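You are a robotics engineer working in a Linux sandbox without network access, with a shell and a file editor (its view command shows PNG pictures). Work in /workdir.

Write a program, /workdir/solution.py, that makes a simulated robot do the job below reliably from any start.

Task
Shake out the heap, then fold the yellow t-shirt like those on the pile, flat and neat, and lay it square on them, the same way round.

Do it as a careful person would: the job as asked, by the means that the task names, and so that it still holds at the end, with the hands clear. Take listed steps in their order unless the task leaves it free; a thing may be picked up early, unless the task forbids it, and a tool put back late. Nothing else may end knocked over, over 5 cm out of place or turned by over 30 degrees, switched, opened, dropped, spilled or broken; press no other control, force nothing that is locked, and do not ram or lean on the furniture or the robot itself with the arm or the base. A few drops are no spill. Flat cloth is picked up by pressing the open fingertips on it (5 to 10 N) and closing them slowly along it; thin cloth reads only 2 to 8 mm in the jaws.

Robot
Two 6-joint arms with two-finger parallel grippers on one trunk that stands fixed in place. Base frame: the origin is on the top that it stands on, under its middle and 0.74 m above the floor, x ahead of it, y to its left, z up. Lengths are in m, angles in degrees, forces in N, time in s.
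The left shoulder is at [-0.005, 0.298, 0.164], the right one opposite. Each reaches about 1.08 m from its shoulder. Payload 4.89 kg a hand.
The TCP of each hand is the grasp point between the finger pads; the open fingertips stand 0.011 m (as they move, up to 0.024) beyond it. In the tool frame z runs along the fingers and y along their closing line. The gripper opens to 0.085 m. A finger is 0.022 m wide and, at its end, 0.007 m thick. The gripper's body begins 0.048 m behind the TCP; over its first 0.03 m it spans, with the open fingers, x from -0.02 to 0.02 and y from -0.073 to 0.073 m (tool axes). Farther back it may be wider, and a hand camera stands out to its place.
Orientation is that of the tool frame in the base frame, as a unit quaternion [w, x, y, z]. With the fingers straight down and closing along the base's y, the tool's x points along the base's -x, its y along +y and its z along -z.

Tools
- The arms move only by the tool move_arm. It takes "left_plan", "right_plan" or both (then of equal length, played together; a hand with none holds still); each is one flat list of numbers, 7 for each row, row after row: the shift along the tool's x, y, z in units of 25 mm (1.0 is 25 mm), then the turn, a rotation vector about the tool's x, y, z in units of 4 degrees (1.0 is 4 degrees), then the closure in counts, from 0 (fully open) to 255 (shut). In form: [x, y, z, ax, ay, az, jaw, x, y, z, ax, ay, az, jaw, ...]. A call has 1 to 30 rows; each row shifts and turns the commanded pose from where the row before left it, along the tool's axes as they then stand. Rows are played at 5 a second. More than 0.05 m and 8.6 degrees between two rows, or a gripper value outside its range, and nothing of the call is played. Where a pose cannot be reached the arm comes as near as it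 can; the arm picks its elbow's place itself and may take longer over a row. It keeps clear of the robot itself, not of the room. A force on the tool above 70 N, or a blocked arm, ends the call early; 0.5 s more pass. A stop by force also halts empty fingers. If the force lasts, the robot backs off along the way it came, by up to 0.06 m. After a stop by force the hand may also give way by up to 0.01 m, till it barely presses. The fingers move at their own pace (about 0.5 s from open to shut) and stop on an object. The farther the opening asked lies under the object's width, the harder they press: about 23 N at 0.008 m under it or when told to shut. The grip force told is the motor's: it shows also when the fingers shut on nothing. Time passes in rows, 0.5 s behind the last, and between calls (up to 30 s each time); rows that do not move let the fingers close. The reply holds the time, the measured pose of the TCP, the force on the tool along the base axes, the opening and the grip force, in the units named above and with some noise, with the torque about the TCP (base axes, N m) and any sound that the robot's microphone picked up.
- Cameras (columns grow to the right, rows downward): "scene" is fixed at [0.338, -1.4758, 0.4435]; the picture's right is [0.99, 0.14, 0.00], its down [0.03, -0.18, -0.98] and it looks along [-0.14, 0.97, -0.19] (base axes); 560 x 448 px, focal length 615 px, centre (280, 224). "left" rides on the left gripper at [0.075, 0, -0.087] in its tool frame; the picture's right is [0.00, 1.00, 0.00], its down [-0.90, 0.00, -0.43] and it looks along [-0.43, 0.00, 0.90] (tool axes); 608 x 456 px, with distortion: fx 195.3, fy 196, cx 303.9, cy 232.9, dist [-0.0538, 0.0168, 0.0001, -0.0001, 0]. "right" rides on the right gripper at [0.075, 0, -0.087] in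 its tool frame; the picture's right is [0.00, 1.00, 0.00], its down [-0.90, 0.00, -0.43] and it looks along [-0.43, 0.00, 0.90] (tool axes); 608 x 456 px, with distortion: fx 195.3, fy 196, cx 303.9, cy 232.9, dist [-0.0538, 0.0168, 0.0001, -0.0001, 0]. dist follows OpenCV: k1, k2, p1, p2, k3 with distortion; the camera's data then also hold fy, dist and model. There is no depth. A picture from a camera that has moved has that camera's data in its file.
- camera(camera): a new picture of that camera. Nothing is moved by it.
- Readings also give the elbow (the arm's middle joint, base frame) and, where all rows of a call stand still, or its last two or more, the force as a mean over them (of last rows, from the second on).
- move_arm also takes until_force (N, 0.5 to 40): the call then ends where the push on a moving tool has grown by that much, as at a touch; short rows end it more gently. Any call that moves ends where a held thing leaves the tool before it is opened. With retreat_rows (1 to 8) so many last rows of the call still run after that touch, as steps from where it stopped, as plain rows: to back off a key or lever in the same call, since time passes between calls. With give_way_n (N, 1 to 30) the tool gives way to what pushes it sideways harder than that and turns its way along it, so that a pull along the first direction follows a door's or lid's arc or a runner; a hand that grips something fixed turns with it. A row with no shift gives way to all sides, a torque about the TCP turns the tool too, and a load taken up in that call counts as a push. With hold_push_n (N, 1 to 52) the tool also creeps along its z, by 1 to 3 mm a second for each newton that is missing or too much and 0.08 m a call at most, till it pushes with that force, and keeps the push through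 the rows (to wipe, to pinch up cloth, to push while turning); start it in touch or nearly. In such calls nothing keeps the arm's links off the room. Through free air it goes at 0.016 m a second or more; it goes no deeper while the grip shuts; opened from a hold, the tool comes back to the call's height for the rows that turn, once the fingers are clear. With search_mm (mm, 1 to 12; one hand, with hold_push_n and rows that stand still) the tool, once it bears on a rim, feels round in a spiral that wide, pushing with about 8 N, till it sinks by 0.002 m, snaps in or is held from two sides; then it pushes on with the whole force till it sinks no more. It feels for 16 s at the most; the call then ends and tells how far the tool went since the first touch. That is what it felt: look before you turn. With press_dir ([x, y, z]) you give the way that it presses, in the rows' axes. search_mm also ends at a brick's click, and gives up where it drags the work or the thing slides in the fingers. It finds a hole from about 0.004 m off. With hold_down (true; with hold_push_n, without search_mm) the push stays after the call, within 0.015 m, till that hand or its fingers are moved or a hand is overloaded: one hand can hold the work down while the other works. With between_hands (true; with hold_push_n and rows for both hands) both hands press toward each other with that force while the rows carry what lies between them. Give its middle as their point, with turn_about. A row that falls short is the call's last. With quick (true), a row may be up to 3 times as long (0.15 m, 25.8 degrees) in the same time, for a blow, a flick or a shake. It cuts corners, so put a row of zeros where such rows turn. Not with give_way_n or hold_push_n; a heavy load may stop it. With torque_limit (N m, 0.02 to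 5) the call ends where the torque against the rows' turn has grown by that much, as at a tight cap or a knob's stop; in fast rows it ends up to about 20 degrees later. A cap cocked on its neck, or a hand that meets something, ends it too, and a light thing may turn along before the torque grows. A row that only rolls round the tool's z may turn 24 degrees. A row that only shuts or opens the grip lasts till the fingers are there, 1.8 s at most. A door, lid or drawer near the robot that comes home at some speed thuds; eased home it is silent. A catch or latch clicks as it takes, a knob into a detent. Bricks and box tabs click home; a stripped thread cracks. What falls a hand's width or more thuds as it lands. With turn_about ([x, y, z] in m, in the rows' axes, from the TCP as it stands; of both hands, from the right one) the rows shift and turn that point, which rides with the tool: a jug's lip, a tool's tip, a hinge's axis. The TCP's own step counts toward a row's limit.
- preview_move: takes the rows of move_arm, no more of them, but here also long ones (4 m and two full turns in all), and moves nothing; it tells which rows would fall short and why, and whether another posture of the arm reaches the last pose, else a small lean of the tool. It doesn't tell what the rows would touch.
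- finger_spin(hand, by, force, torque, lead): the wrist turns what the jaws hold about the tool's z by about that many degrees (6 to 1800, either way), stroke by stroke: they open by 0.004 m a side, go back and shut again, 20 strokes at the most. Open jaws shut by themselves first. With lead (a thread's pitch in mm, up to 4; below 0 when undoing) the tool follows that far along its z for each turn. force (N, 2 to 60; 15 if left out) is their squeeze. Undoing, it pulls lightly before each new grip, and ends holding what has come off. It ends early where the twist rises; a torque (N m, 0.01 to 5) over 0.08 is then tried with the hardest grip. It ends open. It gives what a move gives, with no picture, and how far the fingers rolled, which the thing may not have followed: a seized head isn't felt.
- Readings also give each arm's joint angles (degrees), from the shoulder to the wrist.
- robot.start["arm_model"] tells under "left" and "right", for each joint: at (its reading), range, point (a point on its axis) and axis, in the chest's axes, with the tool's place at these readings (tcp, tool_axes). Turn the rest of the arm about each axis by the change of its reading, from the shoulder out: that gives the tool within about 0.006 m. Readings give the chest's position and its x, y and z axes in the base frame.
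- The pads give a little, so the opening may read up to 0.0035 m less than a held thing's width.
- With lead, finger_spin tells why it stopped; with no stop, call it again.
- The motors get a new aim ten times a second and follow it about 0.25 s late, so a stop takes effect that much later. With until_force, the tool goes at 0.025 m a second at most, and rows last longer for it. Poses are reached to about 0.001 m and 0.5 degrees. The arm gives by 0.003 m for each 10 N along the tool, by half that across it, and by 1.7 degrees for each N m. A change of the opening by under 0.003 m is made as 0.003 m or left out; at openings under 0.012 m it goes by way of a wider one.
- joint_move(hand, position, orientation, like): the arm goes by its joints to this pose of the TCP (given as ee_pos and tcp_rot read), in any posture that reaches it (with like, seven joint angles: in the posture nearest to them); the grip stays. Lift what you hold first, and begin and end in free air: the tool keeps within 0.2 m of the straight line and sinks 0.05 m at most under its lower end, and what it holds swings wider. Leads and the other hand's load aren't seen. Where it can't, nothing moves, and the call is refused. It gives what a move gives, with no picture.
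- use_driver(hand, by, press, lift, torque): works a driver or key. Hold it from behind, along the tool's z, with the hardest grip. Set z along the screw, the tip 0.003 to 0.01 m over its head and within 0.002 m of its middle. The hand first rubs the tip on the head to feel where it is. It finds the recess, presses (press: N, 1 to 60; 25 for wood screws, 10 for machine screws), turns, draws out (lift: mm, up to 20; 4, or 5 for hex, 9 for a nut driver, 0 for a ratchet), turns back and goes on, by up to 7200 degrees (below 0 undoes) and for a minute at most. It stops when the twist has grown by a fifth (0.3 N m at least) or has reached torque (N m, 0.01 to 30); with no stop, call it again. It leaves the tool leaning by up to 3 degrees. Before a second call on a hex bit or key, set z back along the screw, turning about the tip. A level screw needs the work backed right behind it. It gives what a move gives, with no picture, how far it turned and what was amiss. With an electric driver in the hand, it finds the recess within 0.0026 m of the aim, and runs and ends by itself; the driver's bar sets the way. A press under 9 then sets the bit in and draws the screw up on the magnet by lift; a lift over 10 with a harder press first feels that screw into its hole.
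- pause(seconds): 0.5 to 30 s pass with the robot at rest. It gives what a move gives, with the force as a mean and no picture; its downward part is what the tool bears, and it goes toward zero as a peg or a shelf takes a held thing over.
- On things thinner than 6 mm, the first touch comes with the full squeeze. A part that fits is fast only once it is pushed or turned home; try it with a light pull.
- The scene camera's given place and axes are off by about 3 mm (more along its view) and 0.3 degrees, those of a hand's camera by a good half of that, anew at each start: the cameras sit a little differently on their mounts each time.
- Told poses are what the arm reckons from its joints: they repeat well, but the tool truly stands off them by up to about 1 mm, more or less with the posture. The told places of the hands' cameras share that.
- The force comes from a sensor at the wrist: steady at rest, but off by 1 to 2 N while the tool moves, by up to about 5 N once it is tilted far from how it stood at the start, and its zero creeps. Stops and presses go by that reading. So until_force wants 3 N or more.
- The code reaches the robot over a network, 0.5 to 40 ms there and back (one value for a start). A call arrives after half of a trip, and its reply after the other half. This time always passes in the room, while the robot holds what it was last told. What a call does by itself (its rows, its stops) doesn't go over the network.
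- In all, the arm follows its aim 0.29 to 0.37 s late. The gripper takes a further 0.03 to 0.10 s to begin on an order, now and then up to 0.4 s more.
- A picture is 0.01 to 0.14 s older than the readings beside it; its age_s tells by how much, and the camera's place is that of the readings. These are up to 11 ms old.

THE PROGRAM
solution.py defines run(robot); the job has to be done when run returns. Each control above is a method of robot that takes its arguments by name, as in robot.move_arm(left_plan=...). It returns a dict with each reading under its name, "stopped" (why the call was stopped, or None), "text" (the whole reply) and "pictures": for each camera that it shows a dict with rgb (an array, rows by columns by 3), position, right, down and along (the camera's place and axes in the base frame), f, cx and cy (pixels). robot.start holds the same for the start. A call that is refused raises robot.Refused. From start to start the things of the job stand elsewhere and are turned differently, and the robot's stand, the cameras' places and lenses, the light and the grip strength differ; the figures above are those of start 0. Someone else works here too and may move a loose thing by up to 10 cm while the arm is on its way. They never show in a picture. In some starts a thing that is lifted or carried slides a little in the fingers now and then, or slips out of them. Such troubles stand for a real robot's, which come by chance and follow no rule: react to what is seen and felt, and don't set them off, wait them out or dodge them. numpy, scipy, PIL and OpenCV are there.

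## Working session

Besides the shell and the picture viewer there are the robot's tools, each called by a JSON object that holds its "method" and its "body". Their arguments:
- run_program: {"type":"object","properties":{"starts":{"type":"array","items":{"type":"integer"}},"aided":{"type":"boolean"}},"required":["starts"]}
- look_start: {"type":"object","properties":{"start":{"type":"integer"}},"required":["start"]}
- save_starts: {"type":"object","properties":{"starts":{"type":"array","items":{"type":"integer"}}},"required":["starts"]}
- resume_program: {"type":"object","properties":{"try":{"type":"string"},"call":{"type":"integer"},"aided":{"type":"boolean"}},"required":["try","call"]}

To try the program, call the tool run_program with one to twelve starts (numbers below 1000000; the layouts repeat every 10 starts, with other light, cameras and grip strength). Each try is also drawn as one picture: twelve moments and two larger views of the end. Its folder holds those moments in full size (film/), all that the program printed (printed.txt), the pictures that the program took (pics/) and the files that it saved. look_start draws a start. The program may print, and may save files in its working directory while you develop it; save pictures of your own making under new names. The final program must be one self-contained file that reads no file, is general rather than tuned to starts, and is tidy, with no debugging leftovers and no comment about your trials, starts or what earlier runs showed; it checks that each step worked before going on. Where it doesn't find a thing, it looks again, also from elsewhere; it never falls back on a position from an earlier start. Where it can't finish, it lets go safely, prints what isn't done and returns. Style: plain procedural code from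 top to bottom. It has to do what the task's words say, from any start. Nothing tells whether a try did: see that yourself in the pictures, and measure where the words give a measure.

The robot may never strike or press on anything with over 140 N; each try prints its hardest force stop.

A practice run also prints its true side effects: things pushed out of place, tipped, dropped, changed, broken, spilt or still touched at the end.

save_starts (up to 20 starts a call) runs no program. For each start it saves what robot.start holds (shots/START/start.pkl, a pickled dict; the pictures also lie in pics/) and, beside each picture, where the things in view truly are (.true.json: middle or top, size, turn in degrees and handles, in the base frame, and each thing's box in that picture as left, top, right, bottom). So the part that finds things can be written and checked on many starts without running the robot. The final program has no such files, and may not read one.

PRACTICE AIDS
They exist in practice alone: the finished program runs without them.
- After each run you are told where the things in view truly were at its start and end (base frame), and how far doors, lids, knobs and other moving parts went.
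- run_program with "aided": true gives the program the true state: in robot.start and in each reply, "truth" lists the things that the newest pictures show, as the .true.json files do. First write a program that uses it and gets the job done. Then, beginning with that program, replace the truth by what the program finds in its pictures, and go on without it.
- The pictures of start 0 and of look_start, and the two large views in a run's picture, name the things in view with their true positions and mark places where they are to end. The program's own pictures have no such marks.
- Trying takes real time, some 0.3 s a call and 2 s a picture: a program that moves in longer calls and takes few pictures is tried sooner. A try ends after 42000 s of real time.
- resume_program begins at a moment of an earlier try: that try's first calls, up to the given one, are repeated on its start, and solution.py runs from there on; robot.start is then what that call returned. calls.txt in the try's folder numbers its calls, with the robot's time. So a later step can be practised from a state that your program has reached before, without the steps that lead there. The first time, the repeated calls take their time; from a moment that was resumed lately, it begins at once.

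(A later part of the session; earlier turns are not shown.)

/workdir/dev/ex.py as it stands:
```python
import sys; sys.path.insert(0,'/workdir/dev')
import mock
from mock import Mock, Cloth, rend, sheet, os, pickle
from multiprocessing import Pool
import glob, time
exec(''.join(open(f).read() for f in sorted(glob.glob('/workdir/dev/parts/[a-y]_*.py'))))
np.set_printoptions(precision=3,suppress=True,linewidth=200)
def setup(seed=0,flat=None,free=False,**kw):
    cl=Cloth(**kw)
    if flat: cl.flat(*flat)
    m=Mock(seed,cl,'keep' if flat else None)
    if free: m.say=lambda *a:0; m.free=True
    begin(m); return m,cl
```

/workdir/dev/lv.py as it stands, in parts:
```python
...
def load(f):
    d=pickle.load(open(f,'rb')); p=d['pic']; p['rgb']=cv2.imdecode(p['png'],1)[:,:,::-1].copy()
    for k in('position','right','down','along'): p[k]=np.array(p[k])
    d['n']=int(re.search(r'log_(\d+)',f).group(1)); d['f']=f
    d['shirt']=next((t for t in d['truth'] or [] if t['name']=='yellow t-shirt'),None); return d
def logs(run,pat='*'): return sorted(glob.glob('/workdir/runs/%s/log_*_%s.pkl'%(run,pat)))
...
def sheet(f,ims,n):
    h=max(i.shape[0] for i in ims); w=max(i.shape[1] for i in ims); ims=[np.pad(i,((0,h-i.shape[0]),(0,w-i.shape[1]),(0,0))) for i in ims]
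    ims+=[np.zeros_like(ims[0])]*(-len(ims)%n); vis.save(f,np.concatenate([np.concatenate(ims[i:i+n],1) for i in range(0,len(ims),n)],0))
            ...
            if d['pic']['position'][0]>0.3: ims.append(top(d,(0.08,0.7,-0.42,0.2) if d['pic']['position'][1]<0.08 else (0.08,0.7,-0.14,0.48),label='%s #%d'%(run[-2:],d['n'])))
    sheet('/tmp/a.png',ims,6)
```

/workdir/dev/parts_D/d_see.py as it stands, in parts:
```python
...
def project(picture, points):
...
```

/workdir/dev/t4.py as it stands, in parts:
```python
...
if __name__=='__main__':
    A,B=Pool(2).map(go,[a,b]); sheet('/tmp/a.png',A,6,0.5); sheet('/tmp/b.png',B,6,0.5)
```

```bash
cd /workdir/dev; cat parts/d_see.py
```

```text
# ---------------------------------------------------------------- seeing

def project(picture, points):
    ray = points - picture["position"]
    depth = np.maximum(ray @ picture["along"], 1e-3)
    x, y = ray @ picture["right"] / depth, ray @ picture["down"] / depth
    square = np.minimum(x * x + y * y, 6)
    bend = 1 + picture["dist"][0] * square + picture["dist"][1] * square ** 2
    return ((x * bend * picture["f"] + picture["cx"]).astype(np.float32),
            (y * bend * picture["fy"] + picture["cy"]).astype(np.float32))


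def morph(mask, operation, radius):
    kernel = cv2.getStructuringElement(cv2.MORPH_ELLIPSE, (2 * round(radius / CELL) + 1,) * 2)
    return cv2.morphologyEx(mask.astype(np.uint8), operation, kernel) > 0


def cells(points):
    return (points - GRID[0, 0]) / CELL


def signed_distance(mask):
    """For each cell, how far it lies outside of the mask (m); negative inside."""
    outside = cv2.distanceTransform((~mask).astype(np.uint8), cv2.DIST_L2, 5)
    inside = cv2.distanceTransform(mask.astype(np.uint8), cv2.DIST_L2, 5)
    return CELL * np.where(mask, 0.5 - inside, outside - 0.5)


def sample(field, points):
    return ndimage.map_coordinates(field, cells(points).T, order=1, mode="nearest")


def filled(polygon):
    corners = np.round(16 * cells(polygon)[:, ::-1]).astype(np.int32)
    return cv2.fillPoly(np.zeros(GRID.shape[:2], np.uint8), [corners], 1, shift=4) > 0


def top_view(picture, height):
    """The picture laid on the table's grid at this height, sorted into colours."""
    column, row = project(picture, np.dstack([GRID, np.full(GRID.shape[:2], height)]))
    rows, columns = picture["rgb"].shape[:2]
    seen = (column > 1) & (column < columns - 2) & (row > 1) & (row < rows - 2)
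    rgb = cv2.remap(picture["rgb"], column, row, cv2.INTER_LINEAR).astype(np.float32)
    rgb = cv2.GaussianBlur(rgb, (0, 0), 0.6) + 4
    table = seen & (rgb.max(2) < 1.35 * rgb.min(2)) & (rgb.sum(2) > 150)
    if table.sum() < 100:
        raise Trouble("the camera does not see the table")
    red, green, blue = np.moveaxis(rgb / np.median(rgb[table], 0), 2, 0)
    warm = seen & (red > 1.6 * blue) & (red > 0.3)
    red_band = morph(warm & (green < 0.58 * red), cv2.MORPH_OPEN, 0.004)
    blue_band = seen & (blue > 1.22 * red) & (green < 1.38 * red) & (blue > 0.4) & (signed_distance(red_band) < 0.07)
    blue_band = morph(blue_band, cv2.MORPH_OPEN, 0.004)
    stripes = morph(red_band | blue_band, cv2.MORPH_CLOSE, 0.026)
    cloth = ndimage.binary_fill_holes(morph(warm | stripes, cv2.MORPH_CLOSE, 0.006))
    return {"cloth": morph(cloth, cv2.MORPH_OPEN, 0.004), "red": red_band, "blue": blue_band, "seen": seen,
            "dark": morph(red + green + blue < 1.15, cv2.MORPH_DILATE, 0.004),
            "eye": np.array(picture["position"]), "height": height}


def patches(view, without=False):
    """The separate pieces of cloth in a view, the largest first."""
    labels, count = ndimage.label(morph(view["cloth"] & ~np.bool_(without), cv2.MORPH_OPEN, 0.004))
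    found = []
    for label in range(1, count + 1):
        mask = labels == label
        if mask.sum() * CELL ** 2 < 0.006:
            continue
        contour = max(cv2.findContours(mask.astype(np.uint8), cv2.RETR_EXTERNAL, cv2.CHAIN_APPROX_NONE)[0], key=len)
        found.append({"points": GRID[mask], "outline": GRID[contour[::4, 0, 1], contour[::4, 0, 0]],
                      "distance": signed_distance(mask), "red": GRID[mask & view["red"]], "blue": GRID[mask & view["blue"]],
                      "centre": GRID[mask].mean(0), "area": mask.sum() * CELL ** 2,
                      "whole": view["seen"][morph(mask, cv2.MORPH_DILATE, 0.004)].all()})
    return sorted(found, key=lambda patch: -patch["area"])


def measure(patch, rough):
    """A patch as a box that is headed roughly this way: where its ends are, its size and how ragged it is."""
    points, direction, middle = patch["points"], rough, patch["centre"]
    for _ in range(3):
        along, across = (points - middle) @ heading(direction), (points - middle) @ heading(direction + 90)
        stations = np.linspace(along.min() + 0.025, along.max() - 0.04, 14)
        slices = [across[np.abs(along - station) < 0.004] for station in stations]
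        low, high = np.array([s.min(initial=1) for s in slices]), np.array([s.max(initial=-1) for s in slices])
        slope, offset = stats.theilslopes((low + high) / 2, stations)[:2]
        middle = middle + offset * heading(direction + 90)
        direction += np.degrees(np.arctan(slope))
    width = np.median(high - low) + CELL / 2
    back = np.median([along[np.abs(across - lane * width) < 0.004].min(initial=0) for lane in (-0.3, -0.15, 0, 0.15, 0.3)])
    front = np.mean([along[across * side > 0].max(initial=0) for side in (1, -1)])
    return {"heading": direction, "back": middle + back * heading(direction), "length": front - back, "width": width,
            "centre": middle + (back + front) / 2 * heading(direction),
            "ragged": max(np.abs(across).max() - width / 2, back - along.min()),
            "fill": patch["area"] / (width * (front - back))}


def corners(box):
    along, across = heading(box["heading"]) * box["length"] / 2, heading(box["heading"] + 90) * box["width"] / 2
    return box["centre"] + np.array([along + across, along - across, -along - across, across - along])


def print_pose(band, rough):
    """The middle of a print's red band, and the heading square to the band that is nearest to this one."""
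    axis = bearing(np.linalg.eigh(np.cov(band.T))[1][:, 0])
    return band.mean(0), nearest_way(axis, rough)


def whole_bands(view, box):
    """The red bands in a view that show at about the size of the one on this box."""
    labels, count = ndimage.label(morph(view["red"], cv2.MORPH_CLOSE, 0.004))
    bands = [GRID[labels == label] for label in range(1, count + 1)]
    return [band for band in bands if 0.6 < len(band) / len(box["band"]) < 1.5]


def moved_with_print(box, band, rough):
    """Where a box lies, headed roughly this way, if its red band now lies here."""
    old_middle, old_axis = print_pose(box["band"], box["heading"])
    middle, axis = print_pose(band, rough)
    turn = np.array([heading(axis - old_axis), heading(axis - old_axis + 90)])
    return dict(box, band=band, heading=wrap(box["heading"] + axis - old_axis),
                centre=middle + (box["centre"] - old_middle) @ turn, back=middle + (box["back"] - old_middle) @ turn)


def as_packet(patch):
    """A folded shirt's box, headed toward its collar, or None if the patch is no folded shirt."""
    if len(patch["red"]) * CELL ** 2 < 0.0012:
        return None
    red = patch["red"].mean(0)
    rough = bearing(red - patch["blue"].mean(0) if len(patch["blue"]) > 50 else patch["centre"] - red)
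    box = dict(measure(patch, wrap(print_pose(patch["red"], rough)[1])), band=patch["red"])
    squarish = 0.9 < box["length"] / box["width"] < 1.7
    return box if patch["whole"] and squarish and box["fill"] > 0.85 and box["ragged"] < 0.03 else None


def pile_shadow(view):
    """The cells of a view that the pile covers."""
    foot = corners(state["pile"])
    eye = view["eye"]
    top = eye[:2] + (foot - eye[:2]) * (eye[2] - view["height"]) / (eye[2] - PILE_TOP)
    hull = cv2.convexHull(np.vstack([foot, top]).astype(np.float32))[:, 0]
    return morph(filled(hull), cv2.MORPH_DILATE, 0.012)


def place(pose, points):
    """Where points of the pattern lie for a pose (x, y, collar's heading, then perhaps a fold line)."""
    points = np.array(points, float)
    if len(pose) > 3:
        normal = heading(pose[3])
        points = points - 2 * np.maximum(points @ normal - pose[4], 0)[..., None] * normal
    return pose[:2] + points @ np.array([heading(pose[2] - 90), -heading(pose[2])])


def misfit(pose, patch):
    """Distances from the patch's outline to the pattern's, and of the pattern's beyond the patch."""
    points = (patch["outline"] - pose[:2]) @ np.array([heading(pose[2] - 90), -heading(pose[2])]).T
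    distance = sample(state["pattern"], points + PATTERN_ORIGIN)
    if len(pose) > 3:
        normal = heading(pose[3])
        beyond = points @ normal - pose[4]
        mirrored = sample(state["pattern"], points - 2 * beyond[:, None] * normal + PATTERN_ORIGIN)
        distance = np.maximum(np.minimum(distance, mirrored), beyond)
    return np.concatenate([distance + CELL / 2, np.maximum(sample(patch["distance"], place(pose, state["rim"])), 0)])


def settle(pose, gaps):
    """The nearest pose at which these gaps are least, and their root mean square there."""
    scale = np.array([0.01, 0.01, 3, 3, 0.01])[:len(pose)]
    shift = optimize.least_squares(lambda s: gaps(pose + (s - 50) * scale), np.full(len(pose), 50.0),
                                   diff_step=1e-3, loss="soft_l1", f_scale=0.004, max_nfev=25).x
    pose = pose + (shift - 50) * scale
    return pose, np.sqrt(np.mean(gaps(pose) ** 2))


def refine(pose, patch):
    return settle(pose, lambda trial: misfit(trial, patch))


def recognise(patch, folds):
    """Fit the pattern to a patch, starting from each of these fold lines; an empty one stands for none."""
    fits = []
    for fold in folds:
        guesses = []
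        for direction in range(0, 360, 15):
            pose = np.array([0, 0, direction, *fold], float)
            pose[:2] = patch["centre"] - place(pose, state["rim"]).mean(0)
            guesses.append(pose)
        guesses.sort(key=lambda guess: np.abs(misfit(guess, patch)).sum())
        fits += [refine(guess, patch) for guess in guesses[:3]]
    return min(fits, key=lambda fit: fit[1])


def fit_body(pose, patch, least=-1.0):
    """Fit the pattern by its hem, sides and neck alone, from this far across on; the sleeves may be curled."""
    rim = state["rim"]
    body = rim[((rim[:, 1] > ARMPIT[1] + 0.04) | (np.abs(rim[:, 0]) < NECK[0] + 0.02)) & (rim[:, 0] > least)]
    return settle(pose, lambda trial: sample(patch["distance"], place(trial, body)))


def find_hem(patch):
    """The pattern's pose if an end of the patch is the straight hem with its two square corners, else None."""
    rim = state["rim"][state["rim"][:, 1] > HEM[1] - 0.065]

    def gaps(pose):
        return sample(patch["distance"], place(pose, rim))

    guesses = []
    for direction in range(0, 360, 4):
        along, across = patch["outline"] @ heading(direction), patch["outline"] @ heading(direction + 90)
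        end = across[along < along.min() + 0.04]
        top = (along.min() + HEM[1]) * heading(direction) + (end.min() + end.max()) / 2 * heading(direction + 90)
        guesses.append(np.append(top, direction))
    fits = [settle(guess, gaps) for guess in sorted(guesses, key=lambda guess: np.abs(gaps(guess)).sum())[:4]]
    pose, error = min(fits, key=lambda fit: fit[1])
    return pose if error < 0.0048 else None


def tip_near(patch, point, outward):
    """The point of the outline near this one that stands out farthest."""
    offsets = patch["outline"] - point
    return patch["outline"][np.argmax(offsets @ outward - 8 * dot(offsets, offsets))]


def draw_pattern():
    half = np.array([(0.0, 0.016), (0.03, 0.012), NECK, SHOULDER, SLEEVE, CUFF, ARMPIT, HEM])
    polygon = np.vstack([half, half[:0:-1] * [-1, 1]])
    state["pattern"] = signed_distance(filled(polygon + PATTERN_ORIGIN))
    state["rim"] = np.vstack([np.linspace(a, b, int(np.linalg.norm(b - a) / 0.015) + 1, endpoint=False)
                              for a, b in zip(polygon, np.roll(polygon, -1, 0))])
```

```bash
cd /workdir/dev; cat parts/e_steps.py parts/f_run.py
```

```text
# ---------------------------------------------------------------- looking for things

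def photo(hand):
    return state["robot"].camera(camera=HANDS[hand])["pictures"][HANDS[hand]]


def look(spot, height=0.41):
    """Bring a free hand's camera over a spot of the table and take a picture."""
    hand = 1 if state["holding"][0] else 0
    x = np.clip(spot[0] - 0.02, 0.22, 0.42)
    roll = max(0.0, 4 + np.degrees(np.arctan2(x - spot[0], height + 0.1)))
    pose = pose_at((x + 0.075 - 0.002 * roll, np.clip(spot[1], -0.25, 0.3 if x > 0.3 else 0.15)), height, 0, 0, roll, 0.085)
    travel(choose([{hand: [pose]}], [VIEW], either_way=False)[1][0])
    return photo(hand)


def find_pile():
    """Look for the pile, where it was last seen and then elsewhere; returns the picture that shows it."""
    spots = [state["pile"]["centre"]] if "pile" in state else []
    for spot in spots + [(0.13, 0.15), (0.13, -0.15), (0.42, 0.2), (0.42, -0.2)]:
        for _ in range(2):
            picture = look(spot, 0.33)
            boxes = [box for box in map(as_packet, patches(top_view(picture, PILE_TOP - 0.004))) if box]
            if not boxes:
                break
            box = min(boxes, key=lambda box: np.linalg.norm(box["centre"] - spot))
            if np.linalg.norm(box["centre"] - spot) < 0.08:
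                state["pile"] = box
                return picture
            spot = box["centre"]
    raise Trouble("the pile is not to be seen")


def shirt_in(picture):
    """The largest patch of cloth beside the pile.  A small one is a thick one, and is seen at a greater height."""
    for height in (0.005, 0.018):
        view = top_view(picture, height)
        shirt = next(iter(patches(view, pile_shadow(view))), None)
        if not shirt or shirt["area"] > HEAP_AREA:
            break
    return shirt


def find_shirt(spot):
    """Look at the shirt from right above it, beginning at this spot."""
    others = [(0.42, -0.15), (0.15, -0.2), (0.42, 0.3), (0.15, 0.2)]
    for _ in range(6):
        shirt = shirt_in(look(spot))
        if shirt and shirt["whole"] and np.linalg.norm(shirt["centre"] - spot) < 0.14:
            return shirt
        if shirt:
            spot = shirt["centre"]
        elif others:
            spot = others.pop(0)
    raise Trouble("the shirt is not to be seen")


def still_there(shirt, hand, height):
    """Whether the cloth under a hovering hand lies as it did in the last look."""
    view = top_view(photo(hand), height + 0.006)
    near = view["seen"] & ~view["dark"] & (np.linalg.norm(GRID - state["poses"][hand, :2], axis=-1) < 0.06)
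    inside, outside = near & (shirt["distance"] < -0.008), near & (shirt["distance"] > 0.03)
    return (inside & ~view["cloth"]).sum() + (outside & view["cloth"]).sum() < 0.35 * near.sum() + 1


def take(shirt, options, freedom, thick=False):
    """Pinch the shirt where the best option begins; returns its hands and the key poses that follow."""
    option, keys = choose(options, freedom)
    hands = [hand for hand in sorted(option) if not state["holding"][hand]]
    hover = keys[0].copy()
    hover[hands, 2] += 0.13 if thick else 0.08
    travel(hover)
    if not still_there(shirt, hands[0], keys[0, hands[0], 2]):
        raise Trouble("the shirt is no longer where it was seen")
    pinch(keys[0], hands, thick)
    keys[1:, sorted(option), 6] = 0
    return sorted(option), keys[1:]


# ---------------------------------------------------------------- shaking out

def end_grip(shirt, end):
    """A point just inside an end of the shirt, and the heading from the end to it."""
    inward = unit(shirt["points"][np.linalg.norm(shirt["points"] - end, axis=1) < 0.06].mean(0) - end)
    return end + 0.02 * inward, bearing(inward)


def far_ends(shirt, origin):
    """Ends of the shirt that lie apart from each other, those farthest from the origin first."""
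    outline, ends = shirt["outline"], []
    for point in outline[np.argsort(-np.linalg.norm(outline - origin, axis=1))]:
        if all(np.linalg.norm(point - end) > 0.06 for end in ends):
            ends.append(point)
    return ends[:8]


def third_corner(shirt):
    """If the shirt lies doubled between two far ends, the corner that stands off from that line."""
    first = far_ends(shirt, shirt["centre"])[0]
    span = far_ends(shirt, first)[0] - first
    off = np.abs((shirt["outline"] - first) @ heading(bearing(span) + 90))
    return [shirt["outline"][off.argmax()]] if np.linalg.norm(span) > 0.4 and off.max() > 0.1 else []


def trailing_stroke(hand):
    """From high up, down and across the table, so that what hangs from the hand comes to lie behind it."""
    side = SIDE[hand]
    return [pose_at((0.45, -0.15 * side), 0.565, -90 * side, 0, -50),
            pose_at((0.45, 0.1 * side), 0.3, -90 * side, 0, -20),
            pose_at((0.45, 0.4 * side), 0.025, -90 * side, 0, -10)]


def draw_out(shirt, choices, thick=False):
    """Lift the shirt by one end, shake it and lay it out at full length.  The hand keeps its hold."""
    options = []
    for hand, end in choices:
        point, inward = end_grip(shirt, end)
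        turn = nearest_way(inward, -70 * SIDE[hand])
        options.append({hand: [pose_at(point, 0, turn, gap=0.06), pose_at(point, 0.15, turn)] + trailing_stroke(hand)})
    hands, keys = take(shirt, options, [ON_END, LOOSE, LOOSE, LOOSE, SET_DOWN], thick)
    lift_and_shake(keys[:2], hands)
    follow(keys[2:], step=0.06, quick=True)
    return hands[0]


def lay_down(keys, onward):
    """Lift the shirt with both hands, draw it taut, shake it and lay it down along the keys."""
    width, held = spacing(keys[2]), spacing(state["poses"])
    lifting = spaced(keys[:3], min(held, width))
    if held < width - 0.012:
        follow(lifting, step=0.07, quick=True)
        if follow(keys[2:3], until_force=2.5):
            width = spacing(state["poses"]) - 0.012
        lifting = spaced(keys[2:3], width)
    lift_and_shake(lifting, [0, 1])
    follow(spaced(keys[3:], width), step=0.04)
    let_go([0, 1], onward)


def lay_between(shirt, ends):
    """Take an end of the shirt in each hand that holds none yet, and lay it down doubled along that line."""
    first, apart = 80 + wrap(bearing(ends[0] - ends[1]) - 80), np.linalg.norm(ends[0] - ends[1])
    option = {}
    for hand, side in enumerate(SIDE):
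        start, facing = state["poses"][hand], -90 - 90 * side
        if not state["holding"][hand]:
            point, inward = end_grip(shirt, ends[hand])
            start = pose_at(point, 0, nearest_way(inward, first + facing), gap=0.06)
        option[hand] = [start, pose_at(start, 0.12, start[3])]
        for share, middle, z, roll in ENDS_WAY:
            turn, span = first + share * (80 - first), LONGEST_SPAN if share == 1 else apart - 0.03
            option[hand].append(pose_at(middle + side * span / 2 * heading(turn), z, turn + facing, 0, roll))
    lay_down(take(shirt, [option], [ON_END] + [CARRY] * len(ENDS_WAY) + [SET_DOWN])[1], None)


def shake_out(shirt, choices):
    """Hang the shirt by an end, then by its lowest end, and so on, till it is held across its longest span."""
    state["lays"] = []
    for lift in range(3):
        holder = draw_out(shirt, choices, thick=lift == 0 and shirt["area"] < HEAP_AREA)
        held = state["poses"][holder, :2].copy()
        shirt = find_shirt((0.45, 0.15 * SIDE[holder]))
        ends = far_ends(shirt, held)
        if np.linalg.norm(ends[0] - held) > LONG_SPAN or lift == 2:
            return lay_between(shirt, (ends[0], held) if holder else (held, ends[0]))
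        let_go([holder])
        choices = [(1 - holder, end) for end in ends[:2]]


def spreading_place():
    """The pose in which the shirt is to be spread, clear of the pile."""
    pose, pile = SPREAD_POSE.copy(), signed_distance(filled(corners(state["pile"])))
    while pose[1] > 0.02 and sample(pile, place(pose, state["rim"])).min() < 0.015:
        pose[1] -= 0.01
    return pose


def lay_by_sleeves(shirt, tips, face_up, turn_over):
    """Hang the shirt by its sleeves and lay it with its hem stretched out.

    The collar may fall over the print, so the face that is up is noted.
    """
    lay_between(shirt, tips if turn_over else tips[::-1])
    state["face_up"] = face_up != turn_over


def lay_by_hem(shirt, pose, face_up):
    """Hang the shirt by its hem and lay it on its front.  A drape the other way first sets the sleeves trailing."""
    goal, upward = spreading_place(), heading(pose[2])
    grips = []
    for side in SIDE:
        outward = side * heading(pose[2] - 90)
        corner = tip_near(shirt, place(pose, [(side * HEM[0], HEM[1])])[0], unit(outward - upward))
        grips.append(corner - 0.017 * outward + (BITE - GAP / 2) * upward)
    route = [(share, place(goal, [(0, down)])[0], z) for share, down, z in HEM_WAY]
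    route.insert(0, (0.25, (np.mean(grips, 0) + route[0][1]) / 2, 0.32))
    options = []
    for order in (-1, 1) if face_up else (1, -1):
        starts = grips[::order]
        first = 90 + wrap(pose[2] - 90 * order - 90)
        last = goal[2] + 90 * order * (1 if face_up else -1)
        option = {}
        for hand, (start, side) in enumerate(zip(starts, SIDE)):
            option[hand] = [pose_at(start, 0, first, gap=GAP), pose_at(start + 0.03 * upward, 0.1, first)]
            for share, middle, z in route:
                turn = first + share * (last - first)
                option[hand].append(pose_at(middle + side * (HEM[0] - 0.017) * heading(turn), z, turn))
        options.append(option)
    lay_down(take(shirt, options, [ON_CLOTH] + [CARRY] * len(route) + [SET_DOWN])[1], goal[2] + 180)


def lies_free(pose, corner):
    """Whether this corner of a doubled shirt lies at the fold's end, or with no other part over or under it."""
    normal = heading(pose[3])
    point = corner - [np.sign(corner[0]) * BITE, 0]
    other = point - 2 * (point @ normal - pose[4]) * normal
    return abs(corner @ normal - pose[4]) < 0.12 or sample(state["pattern"], other[None] + PATTERN_ORIGIN)[0] > 0.01


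def is_face_up(shirt):
    return len(shirt["red"]) * CELL ** 2 > 0.0008


def flat_pose(shirt):
    """The shirt's pose if it lies flat on its front where it is to be folded, else None.

    The sleeves end up inside, so they may be curled.  Each further lay asks a little less of the neck.
    """
    if shirt["area"] < FLAT_AREA or is_face_up(shirt):
        return None
    goal = spreading_place()
    pose, error = fit_body(refine(goal, shirt)[0], shirt)
    across = (shirt["outline"] - pose[:2]) @ heading(pose[2] - 90)
    marks = np.array([NECK, (0.09, 0.017), (0.16, 0.045), (0.16, 0.19)])
    dents = np.array([sample(shirt["distance"], place(pose, marks * [side, 1])) for side in SIDE])
    slack = 0.001 * len(state["lays"])
    even = error < 0.008 and dents[:, :3].max() < 0.013 + 2 * slack and dents[:, 3].sum() < 0.005 + slack
    placed = np.all(np.abs(pose - goal) < (0.035, 0.06, 12))
    return pose if even and placed and min(-across.min(), across.max()) > 0.18 else None


def ways_to_lay(shirt):
    """The lays that the shirt's outline allows, the most promising first."""
    face_up = state["face_up"] or is_face_up(shirt)
    hem = find_hem(shirt) if shirt["area"] > HEM_AREA else None
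    sleeves = np.array(SLEEVE) * [(1, 1), (-1, 1)]
    if shirt["area"] > OPEN_AREA:
        pose, error = recognise(shirt, [()])
        free = error < 0.03
    else:
        pose, error = recognise(shirt, FOLD_LINES)
        free = error < 0.0115 and all(lies_free(pose, sleeve) for sleeve in sleeves)
    tips = np.array([tip_near(shirt, tip, unit(tip - shirt["centre"])) for tip in place(pose, sleeves)])
    by_hem = [] if hem is None else [(lay_by_hem, hem, face_up)]
    by_sleeves = [(lay_by_sleeves, tips, face_up, turn_over) for turn_over in (face_up, not face_up) if free]
    # A lay by the hem ends flat.  One by the sleeves is better at turning the shirt over and at freeing a tucked part.
    enough = 1 if face_up else 2
    return by_sleeves + by_hem if state["lays"][-enough:] == [lay_by_hem] * enough else by_hem + by_sleeves


def spread(shirt):
    """Do what brings the shirt nearer to lying flat on its front."""
    ways = ways_to_lay(shirt) if len(state["lays"]) < 9 else []
    state["face_up"] = False
    for lay, *how in ways:
        state["lays"].append(lay)
        try:
            return lay(shirt, *how)
        except OutOfReach:
            pass
    choices = [(hand, end) for end in third_corner(shirt) + far_ends(shirt, shirt["centre"]) for hand in (0, 1)]
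    first = state["setbacks"] % len(choices)
    shake_out(shirt, choices[first:] + choices[:first])


# ---------------------------------------------------------------- folding

def fold_over(shirt, starts, ends, gap, rise, lean, heights, orders):
    """Pinch the shirt with the inner fingers at two points, and carry these over in an arc to two others."""
    way = unit((ends - starts).sum(0))
    phases = np.linspace(0, 1, 6)
    strokes = []
    for start, end, height in zip(starts - gap / 2 * way, ends, heights):
        strokes.append([pose_at(start + (end - start) * (1 - np.cos(np.pi * t)) / 2,
                                rise * np.linalg.norm(end - start) / 2 * np.sin(np.pi * t) + height * t,
                                bearing(way) - 90, -lean * np.clip(1.7 * t - 0.7, 0, 1), gap=gap) for t in phases])
    options = [dict(zip(order, strokes)) for order in orders]
    follow(take(shirt, options, [ON_CLOTH] + [CARRY] * 4 + [SET_DOWN])[1], step=0.03)
    let_go([0, 1], bearing(way))


def fold_side(shirt, pose, side):
    """Fold a sleeve and its side over the back, along a line that gives the pile's width."""
    margins, heights = SIDE_FOLDS[side]
    upward, outward = heading(pose[2]), side * heading(pose[2] - 90)
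    sleeve, corner = place(pose, np.array([SLEEVE, HEM]) * [side, 1])
    starts = np.array([tip_near(shirt, sleeve, outward) - 0.003 * upward,
                       tip_near(shirt, corner, unit(outward - upward)) + 0.017 * upward]) - BITE * outward
    line = place(pose, [(0, SLEEVE[1]), (0, HEM[1])]) + np.outer(state["pile"]["width"] / 2 + np.array(margins), outward)
    normal = heading(bearing(line[0] - line[1]) + 90)
    state["spread"] = pose
    fold_over(shirt, starts, starts - 2 * np.outer((starts - line[0]) @ normal, normal), GAP, 0.8, 40, heights, [(0, 1)])


def fold_in_half(shirt, strip):
    """Fold the collar down to the hem, so that the front comes up."""
    gap, depth, allowance, height = HALF_FOLD
    upward, across = heading(strip["heading"]), heading(strip["heading"] + 90)
    lanes = strip["back"] + np.outer([1, -1], across) * (strip["width"] / 2 - 0.018)
    starts = lanes + (strip["length"] - depth) * upward
    ends = lanes + (strip["length"] - 2 * state["pile"]["length"] - allowance + depth) * upward + 0.005 * across
    fold_over(shirt, starts, ends, gap, 0.7, 32, (height, height), [(0, 1), (1, 0)])
    state["spot"] = strip["back"] + 0.1 * upward


def one_side_folded(shirt):
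    """The shirt's pose if its first side lies folded over along the right line, else None."""
    half_width = state["pile"]["width"] / 2
    pose, error = refine(np.append(state["spread"], [180, half_width]), shirt)
    pose = fit_body(pose[:3], shirt, -0.06)[0]
    edge = np.max((shirt["outline"] - pose[:2]) @ heading(pose[2] + 90))
    return pose if error < 0.011 and abs(edge - half_width) < 0.03 else None


def matches_pile(box, *sizes):
    return all(abs(box[size] - state["pile"][size] - SIZE_MARGINS[size]) < SIZE_TOLERANCE for size in sizes)


def neat_strip(shirt):
    """The shirt's box if both of its sides lie folded in to the pile's width, else None."""
    strip = measure(shirt, state["spread"][2])
    straight = strip["ragged"] < 0.02 and abs(strip["length"] - HEM[1]) < 0.035 and not is_face_up(shirt)
    return strip if straight and matches_pile(strip, "width") else None


def neat_packet(shirt):
    """The shirt's box if it lies folded to the size of the pile, else None."""
    packet = as_packet(shirt)
    return packet if packet and packet["ragged"] < 0.02 and matches_pile(packet, "width", "length") else None


def fold(shirt):
    """Make the fold that the shirt is ready for, if any; tells whether there was one."""
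    strip = None if state["spread"] is None else neat_strip(shirt)
    folded = None if state["spread"] is None or strip else one_side_folded(shirt)
    flat = flat_pose(shirt)
    try:
        if strip:
            fold_in_half(shirt, strip)
        elif folded is not None:
            fold_side(shirt, folded, 1)
        elif flat is not None:
            fold_side(shirt, flat, -1)
        else:
            return False
    except OutOfReach:
        return False
    return True


# ---------------------------------------------------------------- stacking

def way_onto_pile(packet):
    """The way of the held edge that sets the hanging end on the pile's, and lays the rest down without sliding.

    Each row holds the edge's middle, its height, the collar's heading and the lean of the hands.
    """
    pile, hanging = state["pile"], packet["length"] - PACKET_LEAD
    return np.array([[*(pile["centre"] + (packet["length"] / 2 - back * hanging) * heading(pile["heading"])),
                      PILE_TOP + up * hanging, pile["heading"], 15 * min(1, 1.5 * up)] for back, up in PACKET_WAY])


def edge_strokes(way, lanes, gap):
    return {hand: [pose_at(row[:2] + lane * heading(row[3] + 90), row[2], row[3] + 90, -row[4], gap=gap) for row in way]
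            for hand, lane in enumerate(lanes)}


def follow_pile():
    """With the shirt hanging before it, see by its print whether the pile has been moved."""
    pile = state["pile"]
    for band in whole_bands(top_view(photo(1), PILE_TOP - 0.004), pile):
        moved = moved_with_print(pile, band, pile["heading"])
        if 0.012 < np.linalg.norm(corners(moved) - corners(pile), axis=1).mean() < 0.13:
            state["pile"] = moved


def stack(patch, packet, height):
    """Lift the folded shirt from this height by its folded edge, let it hang and lay it on the pile."""
    way, onward = way_onto_pile(packet), heading(packet["heading"])
    grip = np.array([*(packet["back"] + PACKET_BITE * onward), height, packet["heading"], 0])
    carry = np.linspace(grip + [*(0.07 * onward), 0.11, 0, 15], way[0], 5)
    carry[1:, 2] = np.minimum(carry[1:, 2] + 0.05, way[0, 2])
    whole = np.vstack([grip, carry, way[1:]])
    options = [edge_strokes(whole, lanes, PACKET_GAP) for lanes in PACKET_LANES]
    keys = take(patch, options, [(0, 0, 0, 3, 4, 12 if height else 3)] + [SQUARELY] * (len(whole) - 1), thick=True)[1]
    follow(keys[:len(carry)], step=0.035)
    lanes = (keys[len(carry) - 1, :, :2] - way[0, :2]) @ heading(way[0, 3] + 90)
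    state["packet"] = packet
    follow_pile()
    way = np.vstack([way[0], way_onto_pile(packet)])
    follow(choose([edge_strokes(way, lanes, 0.0)], [SQUARELY] * len(way))[1][1:], step=0.022)
    let_go([0, 1])


def packet_on_pile(packet):
    """Look at the pile; returns the patch there, the box of the folded shirt on it and whether that lies square.

    Returns None if much of the shirt lies beside the pile.  The left arm's shoulder stands close by the pile,
    so the right hand looks while the left one keeps that shoulder swung away.
    """
    pile = state["pile"]
    option = {0: [pose_at((-0.05, 0.2), 0.3, -90, gap=0.04)], 1: [pose_at(pile["centre"] + (0.075, -0.03), 0.35, 0, gap=0.085)]}
    travel(choose([option], [VIEW], either_way=False)[1][0])
    picture = photo(1)
    beside = shirt_in(picture)
    if beside and beside["area"] > 0.013:
        return None
    bands = whole_bands(top_view(picture, PILE_TOP + 0.028), packet)
    check(bands, "the folded shirt is not to be seen on the pile")
    box = moved_with_print(packet, max(bands, key=lambda band: band.mean(0) @ heading(pile["heading"])), pile["heading"])
    patch = min(patches(top_view(picture, PILE_TOP + 0.01)), key=lambda patch: np.linalg.norm(patch["centre"] - box["centre"]))
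    together = measure(patch, pile["heading"])
    aligned = np.linalg.norm(box["centre"] - pile["centre"]) < 0.02 and abs(wrap(box["heading"] - pile["heading"])) < 10
    return patch, box, aligned and all(together[size] - pile[size] < 0.042 for size in SIZE_MARGINS)


# ---------------------------------------------------------------- the job

def put_down():
    """Lay down whatever the hands still hold, and let go of it."""
    held = [hand for hand in (0, 1) if state["holding"][hand] and has_cloth(hand)]
    state["holding"] = [hand in held for hand in (0, 1)]
    try:
        if held and state["poses"][held, 2].max() > 0.14:
            if len(held) == 2:
                let_go([held.pop()])
            stroke = [state["poses"][held[0]]] + trailing_stroke(held[0])
            keys = choose([{held[0]: stroke}], [FIXED, LOOSE, LOOSE, SET_DOWN])[1]
            travel(keys[0])
            follow(keys[1:])
        elif held:
            low = state["poses"].copy()
            on_pile = signed_distance(filled(corners(state["pile"])))
            low[held, 2] = np.minimum(low[held, 2], 0.03 + PILE_TOP * (sample(on_pile, low[held, :2]) < 0.06))
            follow([low], hands=held)
    finally:
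        if held:
            let_go(held)


def one_round():
    """Look at the shirt and take the job one step further, noting what is still undone.  Tells whether to go on."""
    stacked = state["packet"] and packet_on_pile(state["packet"])
    if stacked:
        patch, box, square = stacked
        if square:
            state["undone"] = None
        if square or state["corrections"] == CORRECTIONS:
            return False
        state["corrections"] += 1
        stack(patch, box, PILE_TOP)
        return True
    spot = state["spot"]
    state.update(spot=WORK_SPOT, packet=None)
    shirt = find_shirt(spot)
    packet = neat_packet(shirt)
    if packet:
        state["undone"] = "the folded shirt does not lie square on the pile"
        find_pile()
        stack(shirt, packet, 0.0)
        return True
    state["undone"] = "the shirt is not folded and not on the pile"
    if not fold(shirt):
        state.update(spread=None, undone="the shirt is not spread out, not folded and not on the pile")
        if state["reply"]["clock"] > PATIENCE:
            return False
        spread(shirt)
    return True


def run(robot):
    begin(robot)
    draw_pattern()
    going = True
    while going and state["setbacks"] < SETBACKS and state["reply"]["clock"] < 1.5 * PATIENCE:
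        try:
            put_down()
            if state["spot"] is None:
                heap = shirt_in(find_pile())
                state["spot"] = heap["centre"] if heap else WORK_SPOT
            going = one_round()
        except (Trouble, robot.Refused) as trouble:
            print("A step failed:", trouble)
            state["setbacks"] += 1
    try:
        put_down()
    except (Trouble, robot.Refused) as trouble:
        print("While letting go:", trouble)
    if state["undone"]:
        print("Not done:", state["undone"])
```

```bash
cd /workdir/dev; ls ../runs/016_start66 | tail -22; cat z_log.py | head -70; ls ../runs/016_start66/pics | tail
```

```text
log_116_look_left.pkl
log_118_still_there_left.pkl
log_120_x-pinch_right.pkl
log_122_x-pinch_right.pkl
log_124_x-pinch_right.pkl
log_126_x-stack_scene.pkl
log_127_x-stack_left.pkl
log_128_x-stack_right.pkl
log_129_follow_pile_right.pkl
log_131_x-stack_scene.pkl
log_132_x-stack_left.pkl
log_133_x-stack_right.pkl
log_135_x-let_go_scene.pkl
log_136_x-let_go_left.pkl
log_137_x-let_go_right.pkl
log_139_packet_on_pile_right.pkl
log_140_end_scene.pkl
log_141_end_left.pkl
pics
printed.txt
solution.py
trace.txt


# ================================================================ practice log (not part of the program)
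import os, pickle, time
np.set_printoptions(precision=3, suppress=True, linewidth=250)
G = globals(); LOG = dict(n=0, t0=time.time(), where=[], folded=False)
class TimeUp(BaseException): pass
def hours(): return (time.time() - LOG['t0']) / 3600
def say(*a): print('%6.1f %5.0f #%-3d' % (state['reply']['clock'], hours() * 3600, LOG['n']), *a, file=open('trace.txt', 'a'), flush=True)
class Logged:
    def __init__(s, robot): s.r, s.start, s.Refused = robot, robot.start, robot.Refused
    def camera(s, camera, tag=None):
        r = s.r.camera(camera=camera); LOG['n'] += 1; pic = dict(r['pictures'][camera]); tag = tag or (LOG['where'] or ['top'])[-1]
        pic['png'] = cv2.imencode('.png', pic.pop('rgb')[:, :, ::-1])[1]
        pickle.dump(dict(pic=pic, truth=r.get('truth'), clock=state['reply']['clock'], poses=state['poses'].copy(), reply={k: v for k, v in state['reply'].items() if k not in ('pictures', 'truth')}, where=list(LOG['where']), pile=state.get('pile')), open('log_%03d_%s_%s.pkl' % (LOG['n'], tag, camera), 'wb'))
        if tag in ('look', 'end', 'packet_on_pile'):
            for t in r.get('truth') or []: say('   truth', {k: v for k, v in t.items() if k != 'corners'})
        return r
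    def move_arm(s, **k):
        r = s.r.move_arm(**k); LOG['n'] += 1; state['reply'] = r; w = LOG['where'] or ['top']
        extra = [l for l in r['text'].split('\n') if not l.startswith(('clock', 'left_', 'right_', 'chest', 'head pan')) and 'joints allow' not in l]
        busy = any(state['holding']) or w[-1:] in (['pinch'], ['let_go'])
        if busy or extra: say('   ', '/'.join(w[-2:]), len(k.get('left_plan', k.get('right_plan'))) // 7, *['| %s %s F %s %.4f' % (h[0], r[h + '_ee_pos'], r[h + '_contact_force'], r[h + '_opening']) for h in HANDS if h + '_plan' in k], *extra)
        if busy:
            for c in ['scene'] * (w[-1] != 'pinch') + [h for h in HANDS if h + '_plan' in k and (w[-1] in ('stack', 'let_go', 'fold_over') or h == 'right')]: s.camera(c, 'x-' + w[-1])
        return r
def traced(name, before=None, after=None):
    f = G[name]
    def g(*a, **k):
        if before: before(*a)
        LOG['where'].append(name)
        try: r = f(*a, **k)
        except Trouble as e:
            say(name, 'TROUBLE', e); raise
        finally: LOG['where'].pop()
        if after: after(r, *a)
        return r
    G[name] = g
def cap(limit, name):
    def before(*a):
        if hours() > limit and not any(state['holding']): raise TimeUp(name)
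        say('>>', name, *[np.round(x * 1.0, 3).tolist() for x in a if isinstance(x, (int, np.bool_, np.ndarray))])
    return before
def rounded(box): return {k: np.round(v, 3).tolist() for k, v in box.items() if k != 'band'}
for name in ('look', 'pinch', 'let_go', 'still_there', 'lay_down', 'lift_and_shake', 'travel', 'take'): traced(name)
for name in ('draw_out', 'lay_between', 'lay_by_sleeves', 'lay_by_hem'): traced(name, cap(SPREAD_HOURS, name))
for name in ('fold_over', 'stack'): traced(name, cap(FOLD_HOURS, name))
traced('recognise', None, lambda r, p, f: say('   fit', r[0], '%.1f mm' % (r[1] * 1000), 'red', len(p['red']), 'area %.4f' % p['area']))
traced('find_pile', None, lambda r: say('   pile', rounded(state['pile'])))
traced('follow_pile', None, lambda r: say('   pile now', rounded(state['pile'])))
traced('packet_on_pile', None, lambda r, p: say('   on pile', r and (rounded(r[1]), 'together', rounded(measure(r[0], state['pile']['heading'])), r[2])))
traced('flat_pose', None, lambda r, s: say('   flat', r, 'area %.4f' % s['area'], len(state['lays'])))
traced('one_side_folded', None, lambda r, s: say('   one side', r))
traced('find_hem', None, lambda r, s: say('   hem', r))
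traced('neat_strip', None, lambda r, s: say('   strip', rounded(measure(s, state['spread'][2])), bool(r)))
traced('neat_packet', None, lambda r, s: as_packet(s) and say('   packet', rounded(as_packet(s)), bool(r)))
traced('far_ends', None, lambda r, s, o: say('   span %.3f' % np.linalg.norm(r[0] - o)))
job = run
def run(robot):
    here = os.getcwd(); number = int(here.split('start')[-1]) if 'start' in here else 0
    chosen = variant(number); G.update(chosen); print(chosen); logged = Logged(robot)
    try: job(logged)
    except TimeUp as e: print('TIME UP before', e)
    logged.camera('scene', 'end'); logged.camera('left', 'end'); say('end')
149_left.json
149_left.png
150_right.json
150_right.png
152_right.json
152_right.png
153_scene.json
153_scene.png
154_left.json
154_left.png
```

```bash
cd /workdir/dev; cat > v10.py <<'E'
"""side views of the pile before and after"""
from lv import *
from ex import project
ims=[]
for k,run in enumerate(sys.argv[1:]):
    d=load(logs(run,'end_scene')[0]); o=np.array([*d['pile']['centre'],0.04])
    u,v=project(d['pic'],o[None]); u,v=int(u[0]),int(v[0])
    im=cv2.resize(d['pic']['rgb'][v-24:v+24,u-55:u+55],None,fx=3.7,fy=3.7,interpolation=cv2.INTER_CUBIC); cv2.putText(im,run[-2:],(3,12),0,0.45,(0,0,255)); ims.append(im)
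sheet('/tmp/a.png',ims,3)
ims=[]
for k,run in enumerate(sys.argv[1:]):
    d=load(logs(run,'x-let_go_right')[-1]); ims.append(cv2.resize(d['pic']['rgb'],None,fx=0.68,fy=0.68,interpolation=cv2.INTER_AREA))
sheet('/tmp/b.png',ims,3)
E
python v10.py 016_start{66..77}
```

```text
Traceback (most recent call last):
  File "/workdir/dev/v10.py", line 7, in <module>
    u,v=project(d['pic'],o[None]); u,v=int(u[0]),int(v[0])
        ~~~~~~~^^^^^^^^^^^^^^^^^^
  File "<string>", line 456, in project
KeyError: 'dist'
```

View /tmp/a.png

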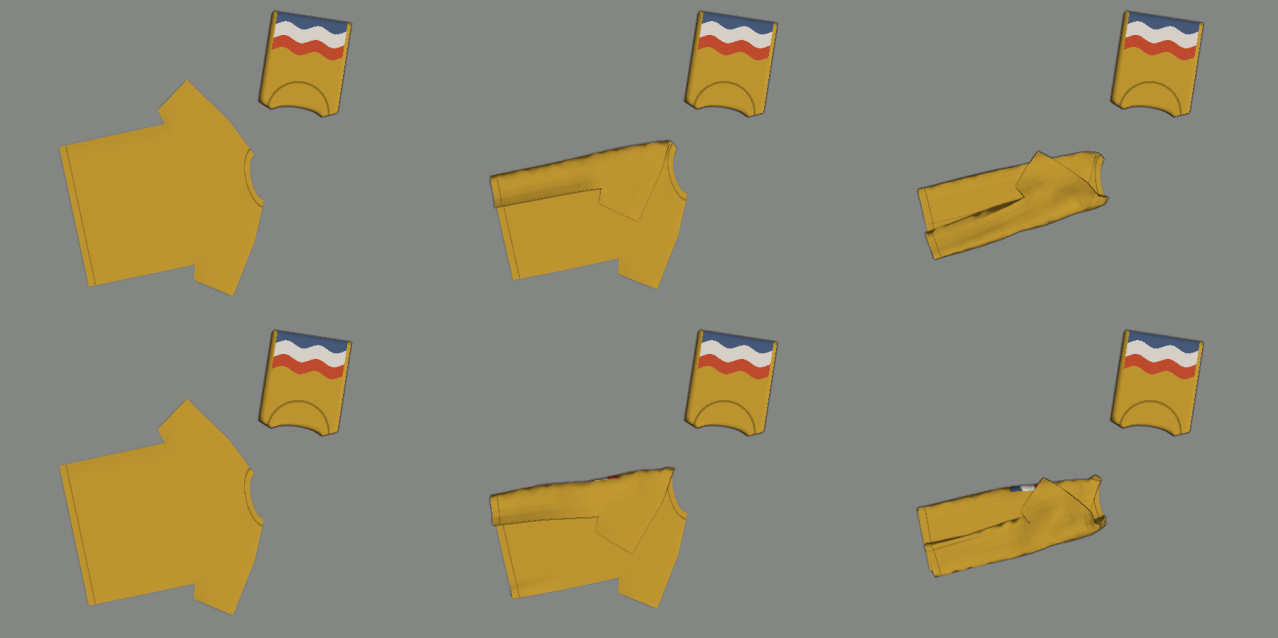

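```bash
cd /workdir/dev; sed -i "s/    u,v=project(d\['pic'\],o\[None\])/    d['pic'].setdefault('dist',[0,0]); d['pic'].setdefault('fy',d['pic']['f']); u,v=project(d['pic'],o[None])/" v10.py; python v10.py 016_start{66..77} && echo ok
```

```text
Traceback (most recent call last):
  File "/workdir/dev/v10.py", line 8, in <module>
    im=cv2.resize(d['pic']['rgb'][v-24:v+24,u-55:u+55],None,fx=3.7,fy=3.7,interpolation=cv2.INTER_CUBIC); cv2.putText(im,run[-2:],(3,12),0,0.45,(0,0,255)); ims.append(im)
cv2.error: OpenCV(4.12.0) /io/opencv/modules/imgproc/src/resize.cpp:4208: error: (-215:Assertion failed) !ssize.empty() in function 'resize'
```

View /tmp/a.png

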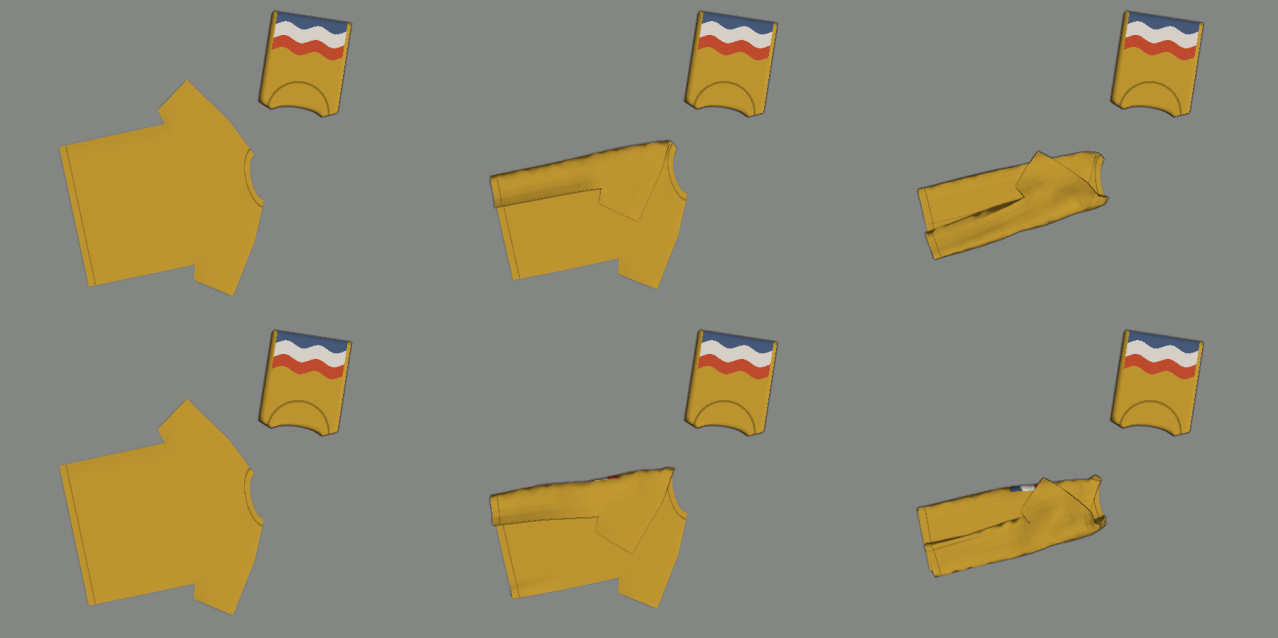

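```bash
cd /workdir/dev; python - <<'E'
s=open('v10.py').read()
s=s.replace("im=cv2.resize(d['pic']['rgb'][v-24:v+24,u-55:u+55]","print(run,u,v,d['pic']['position']); im=cv2.resize(cv2.getRectSubPix(d['pic']['rgb'],(110,48),(u,v))")
open('v10.py','w').write(s)
E
python v10.py 016_start{66..77} && echo ok
```

```text
016_start66 611 557 [0.513 0.442 0.363]
016_start67 3 335 [-0.862 -0.113  0.378]
016_start68 500 188 [ 0.509 -0.47   0.979]
016_start69 321 241 [ 0.547 -1.419  0.52 ]
016_start70 558 569 [0.532 0.396 0.439]
016_start71 326 247 [ 0.444 -1.057  0.432]
016_start72 336 165 [ 0.34  -0.815  0.622]
016_start73 135 278 [ 0.154 -1.175  0.332]
016_start74 358 283 [ 0.537 -1.008  0.327]
016_start75 351 221 [ 0.473 -0.963  0.511]
016_start76 584 538 [0.551 0.413 0.387]
016_start77 62 301 [-1.246 -0.188  0.5  ]
ok
```

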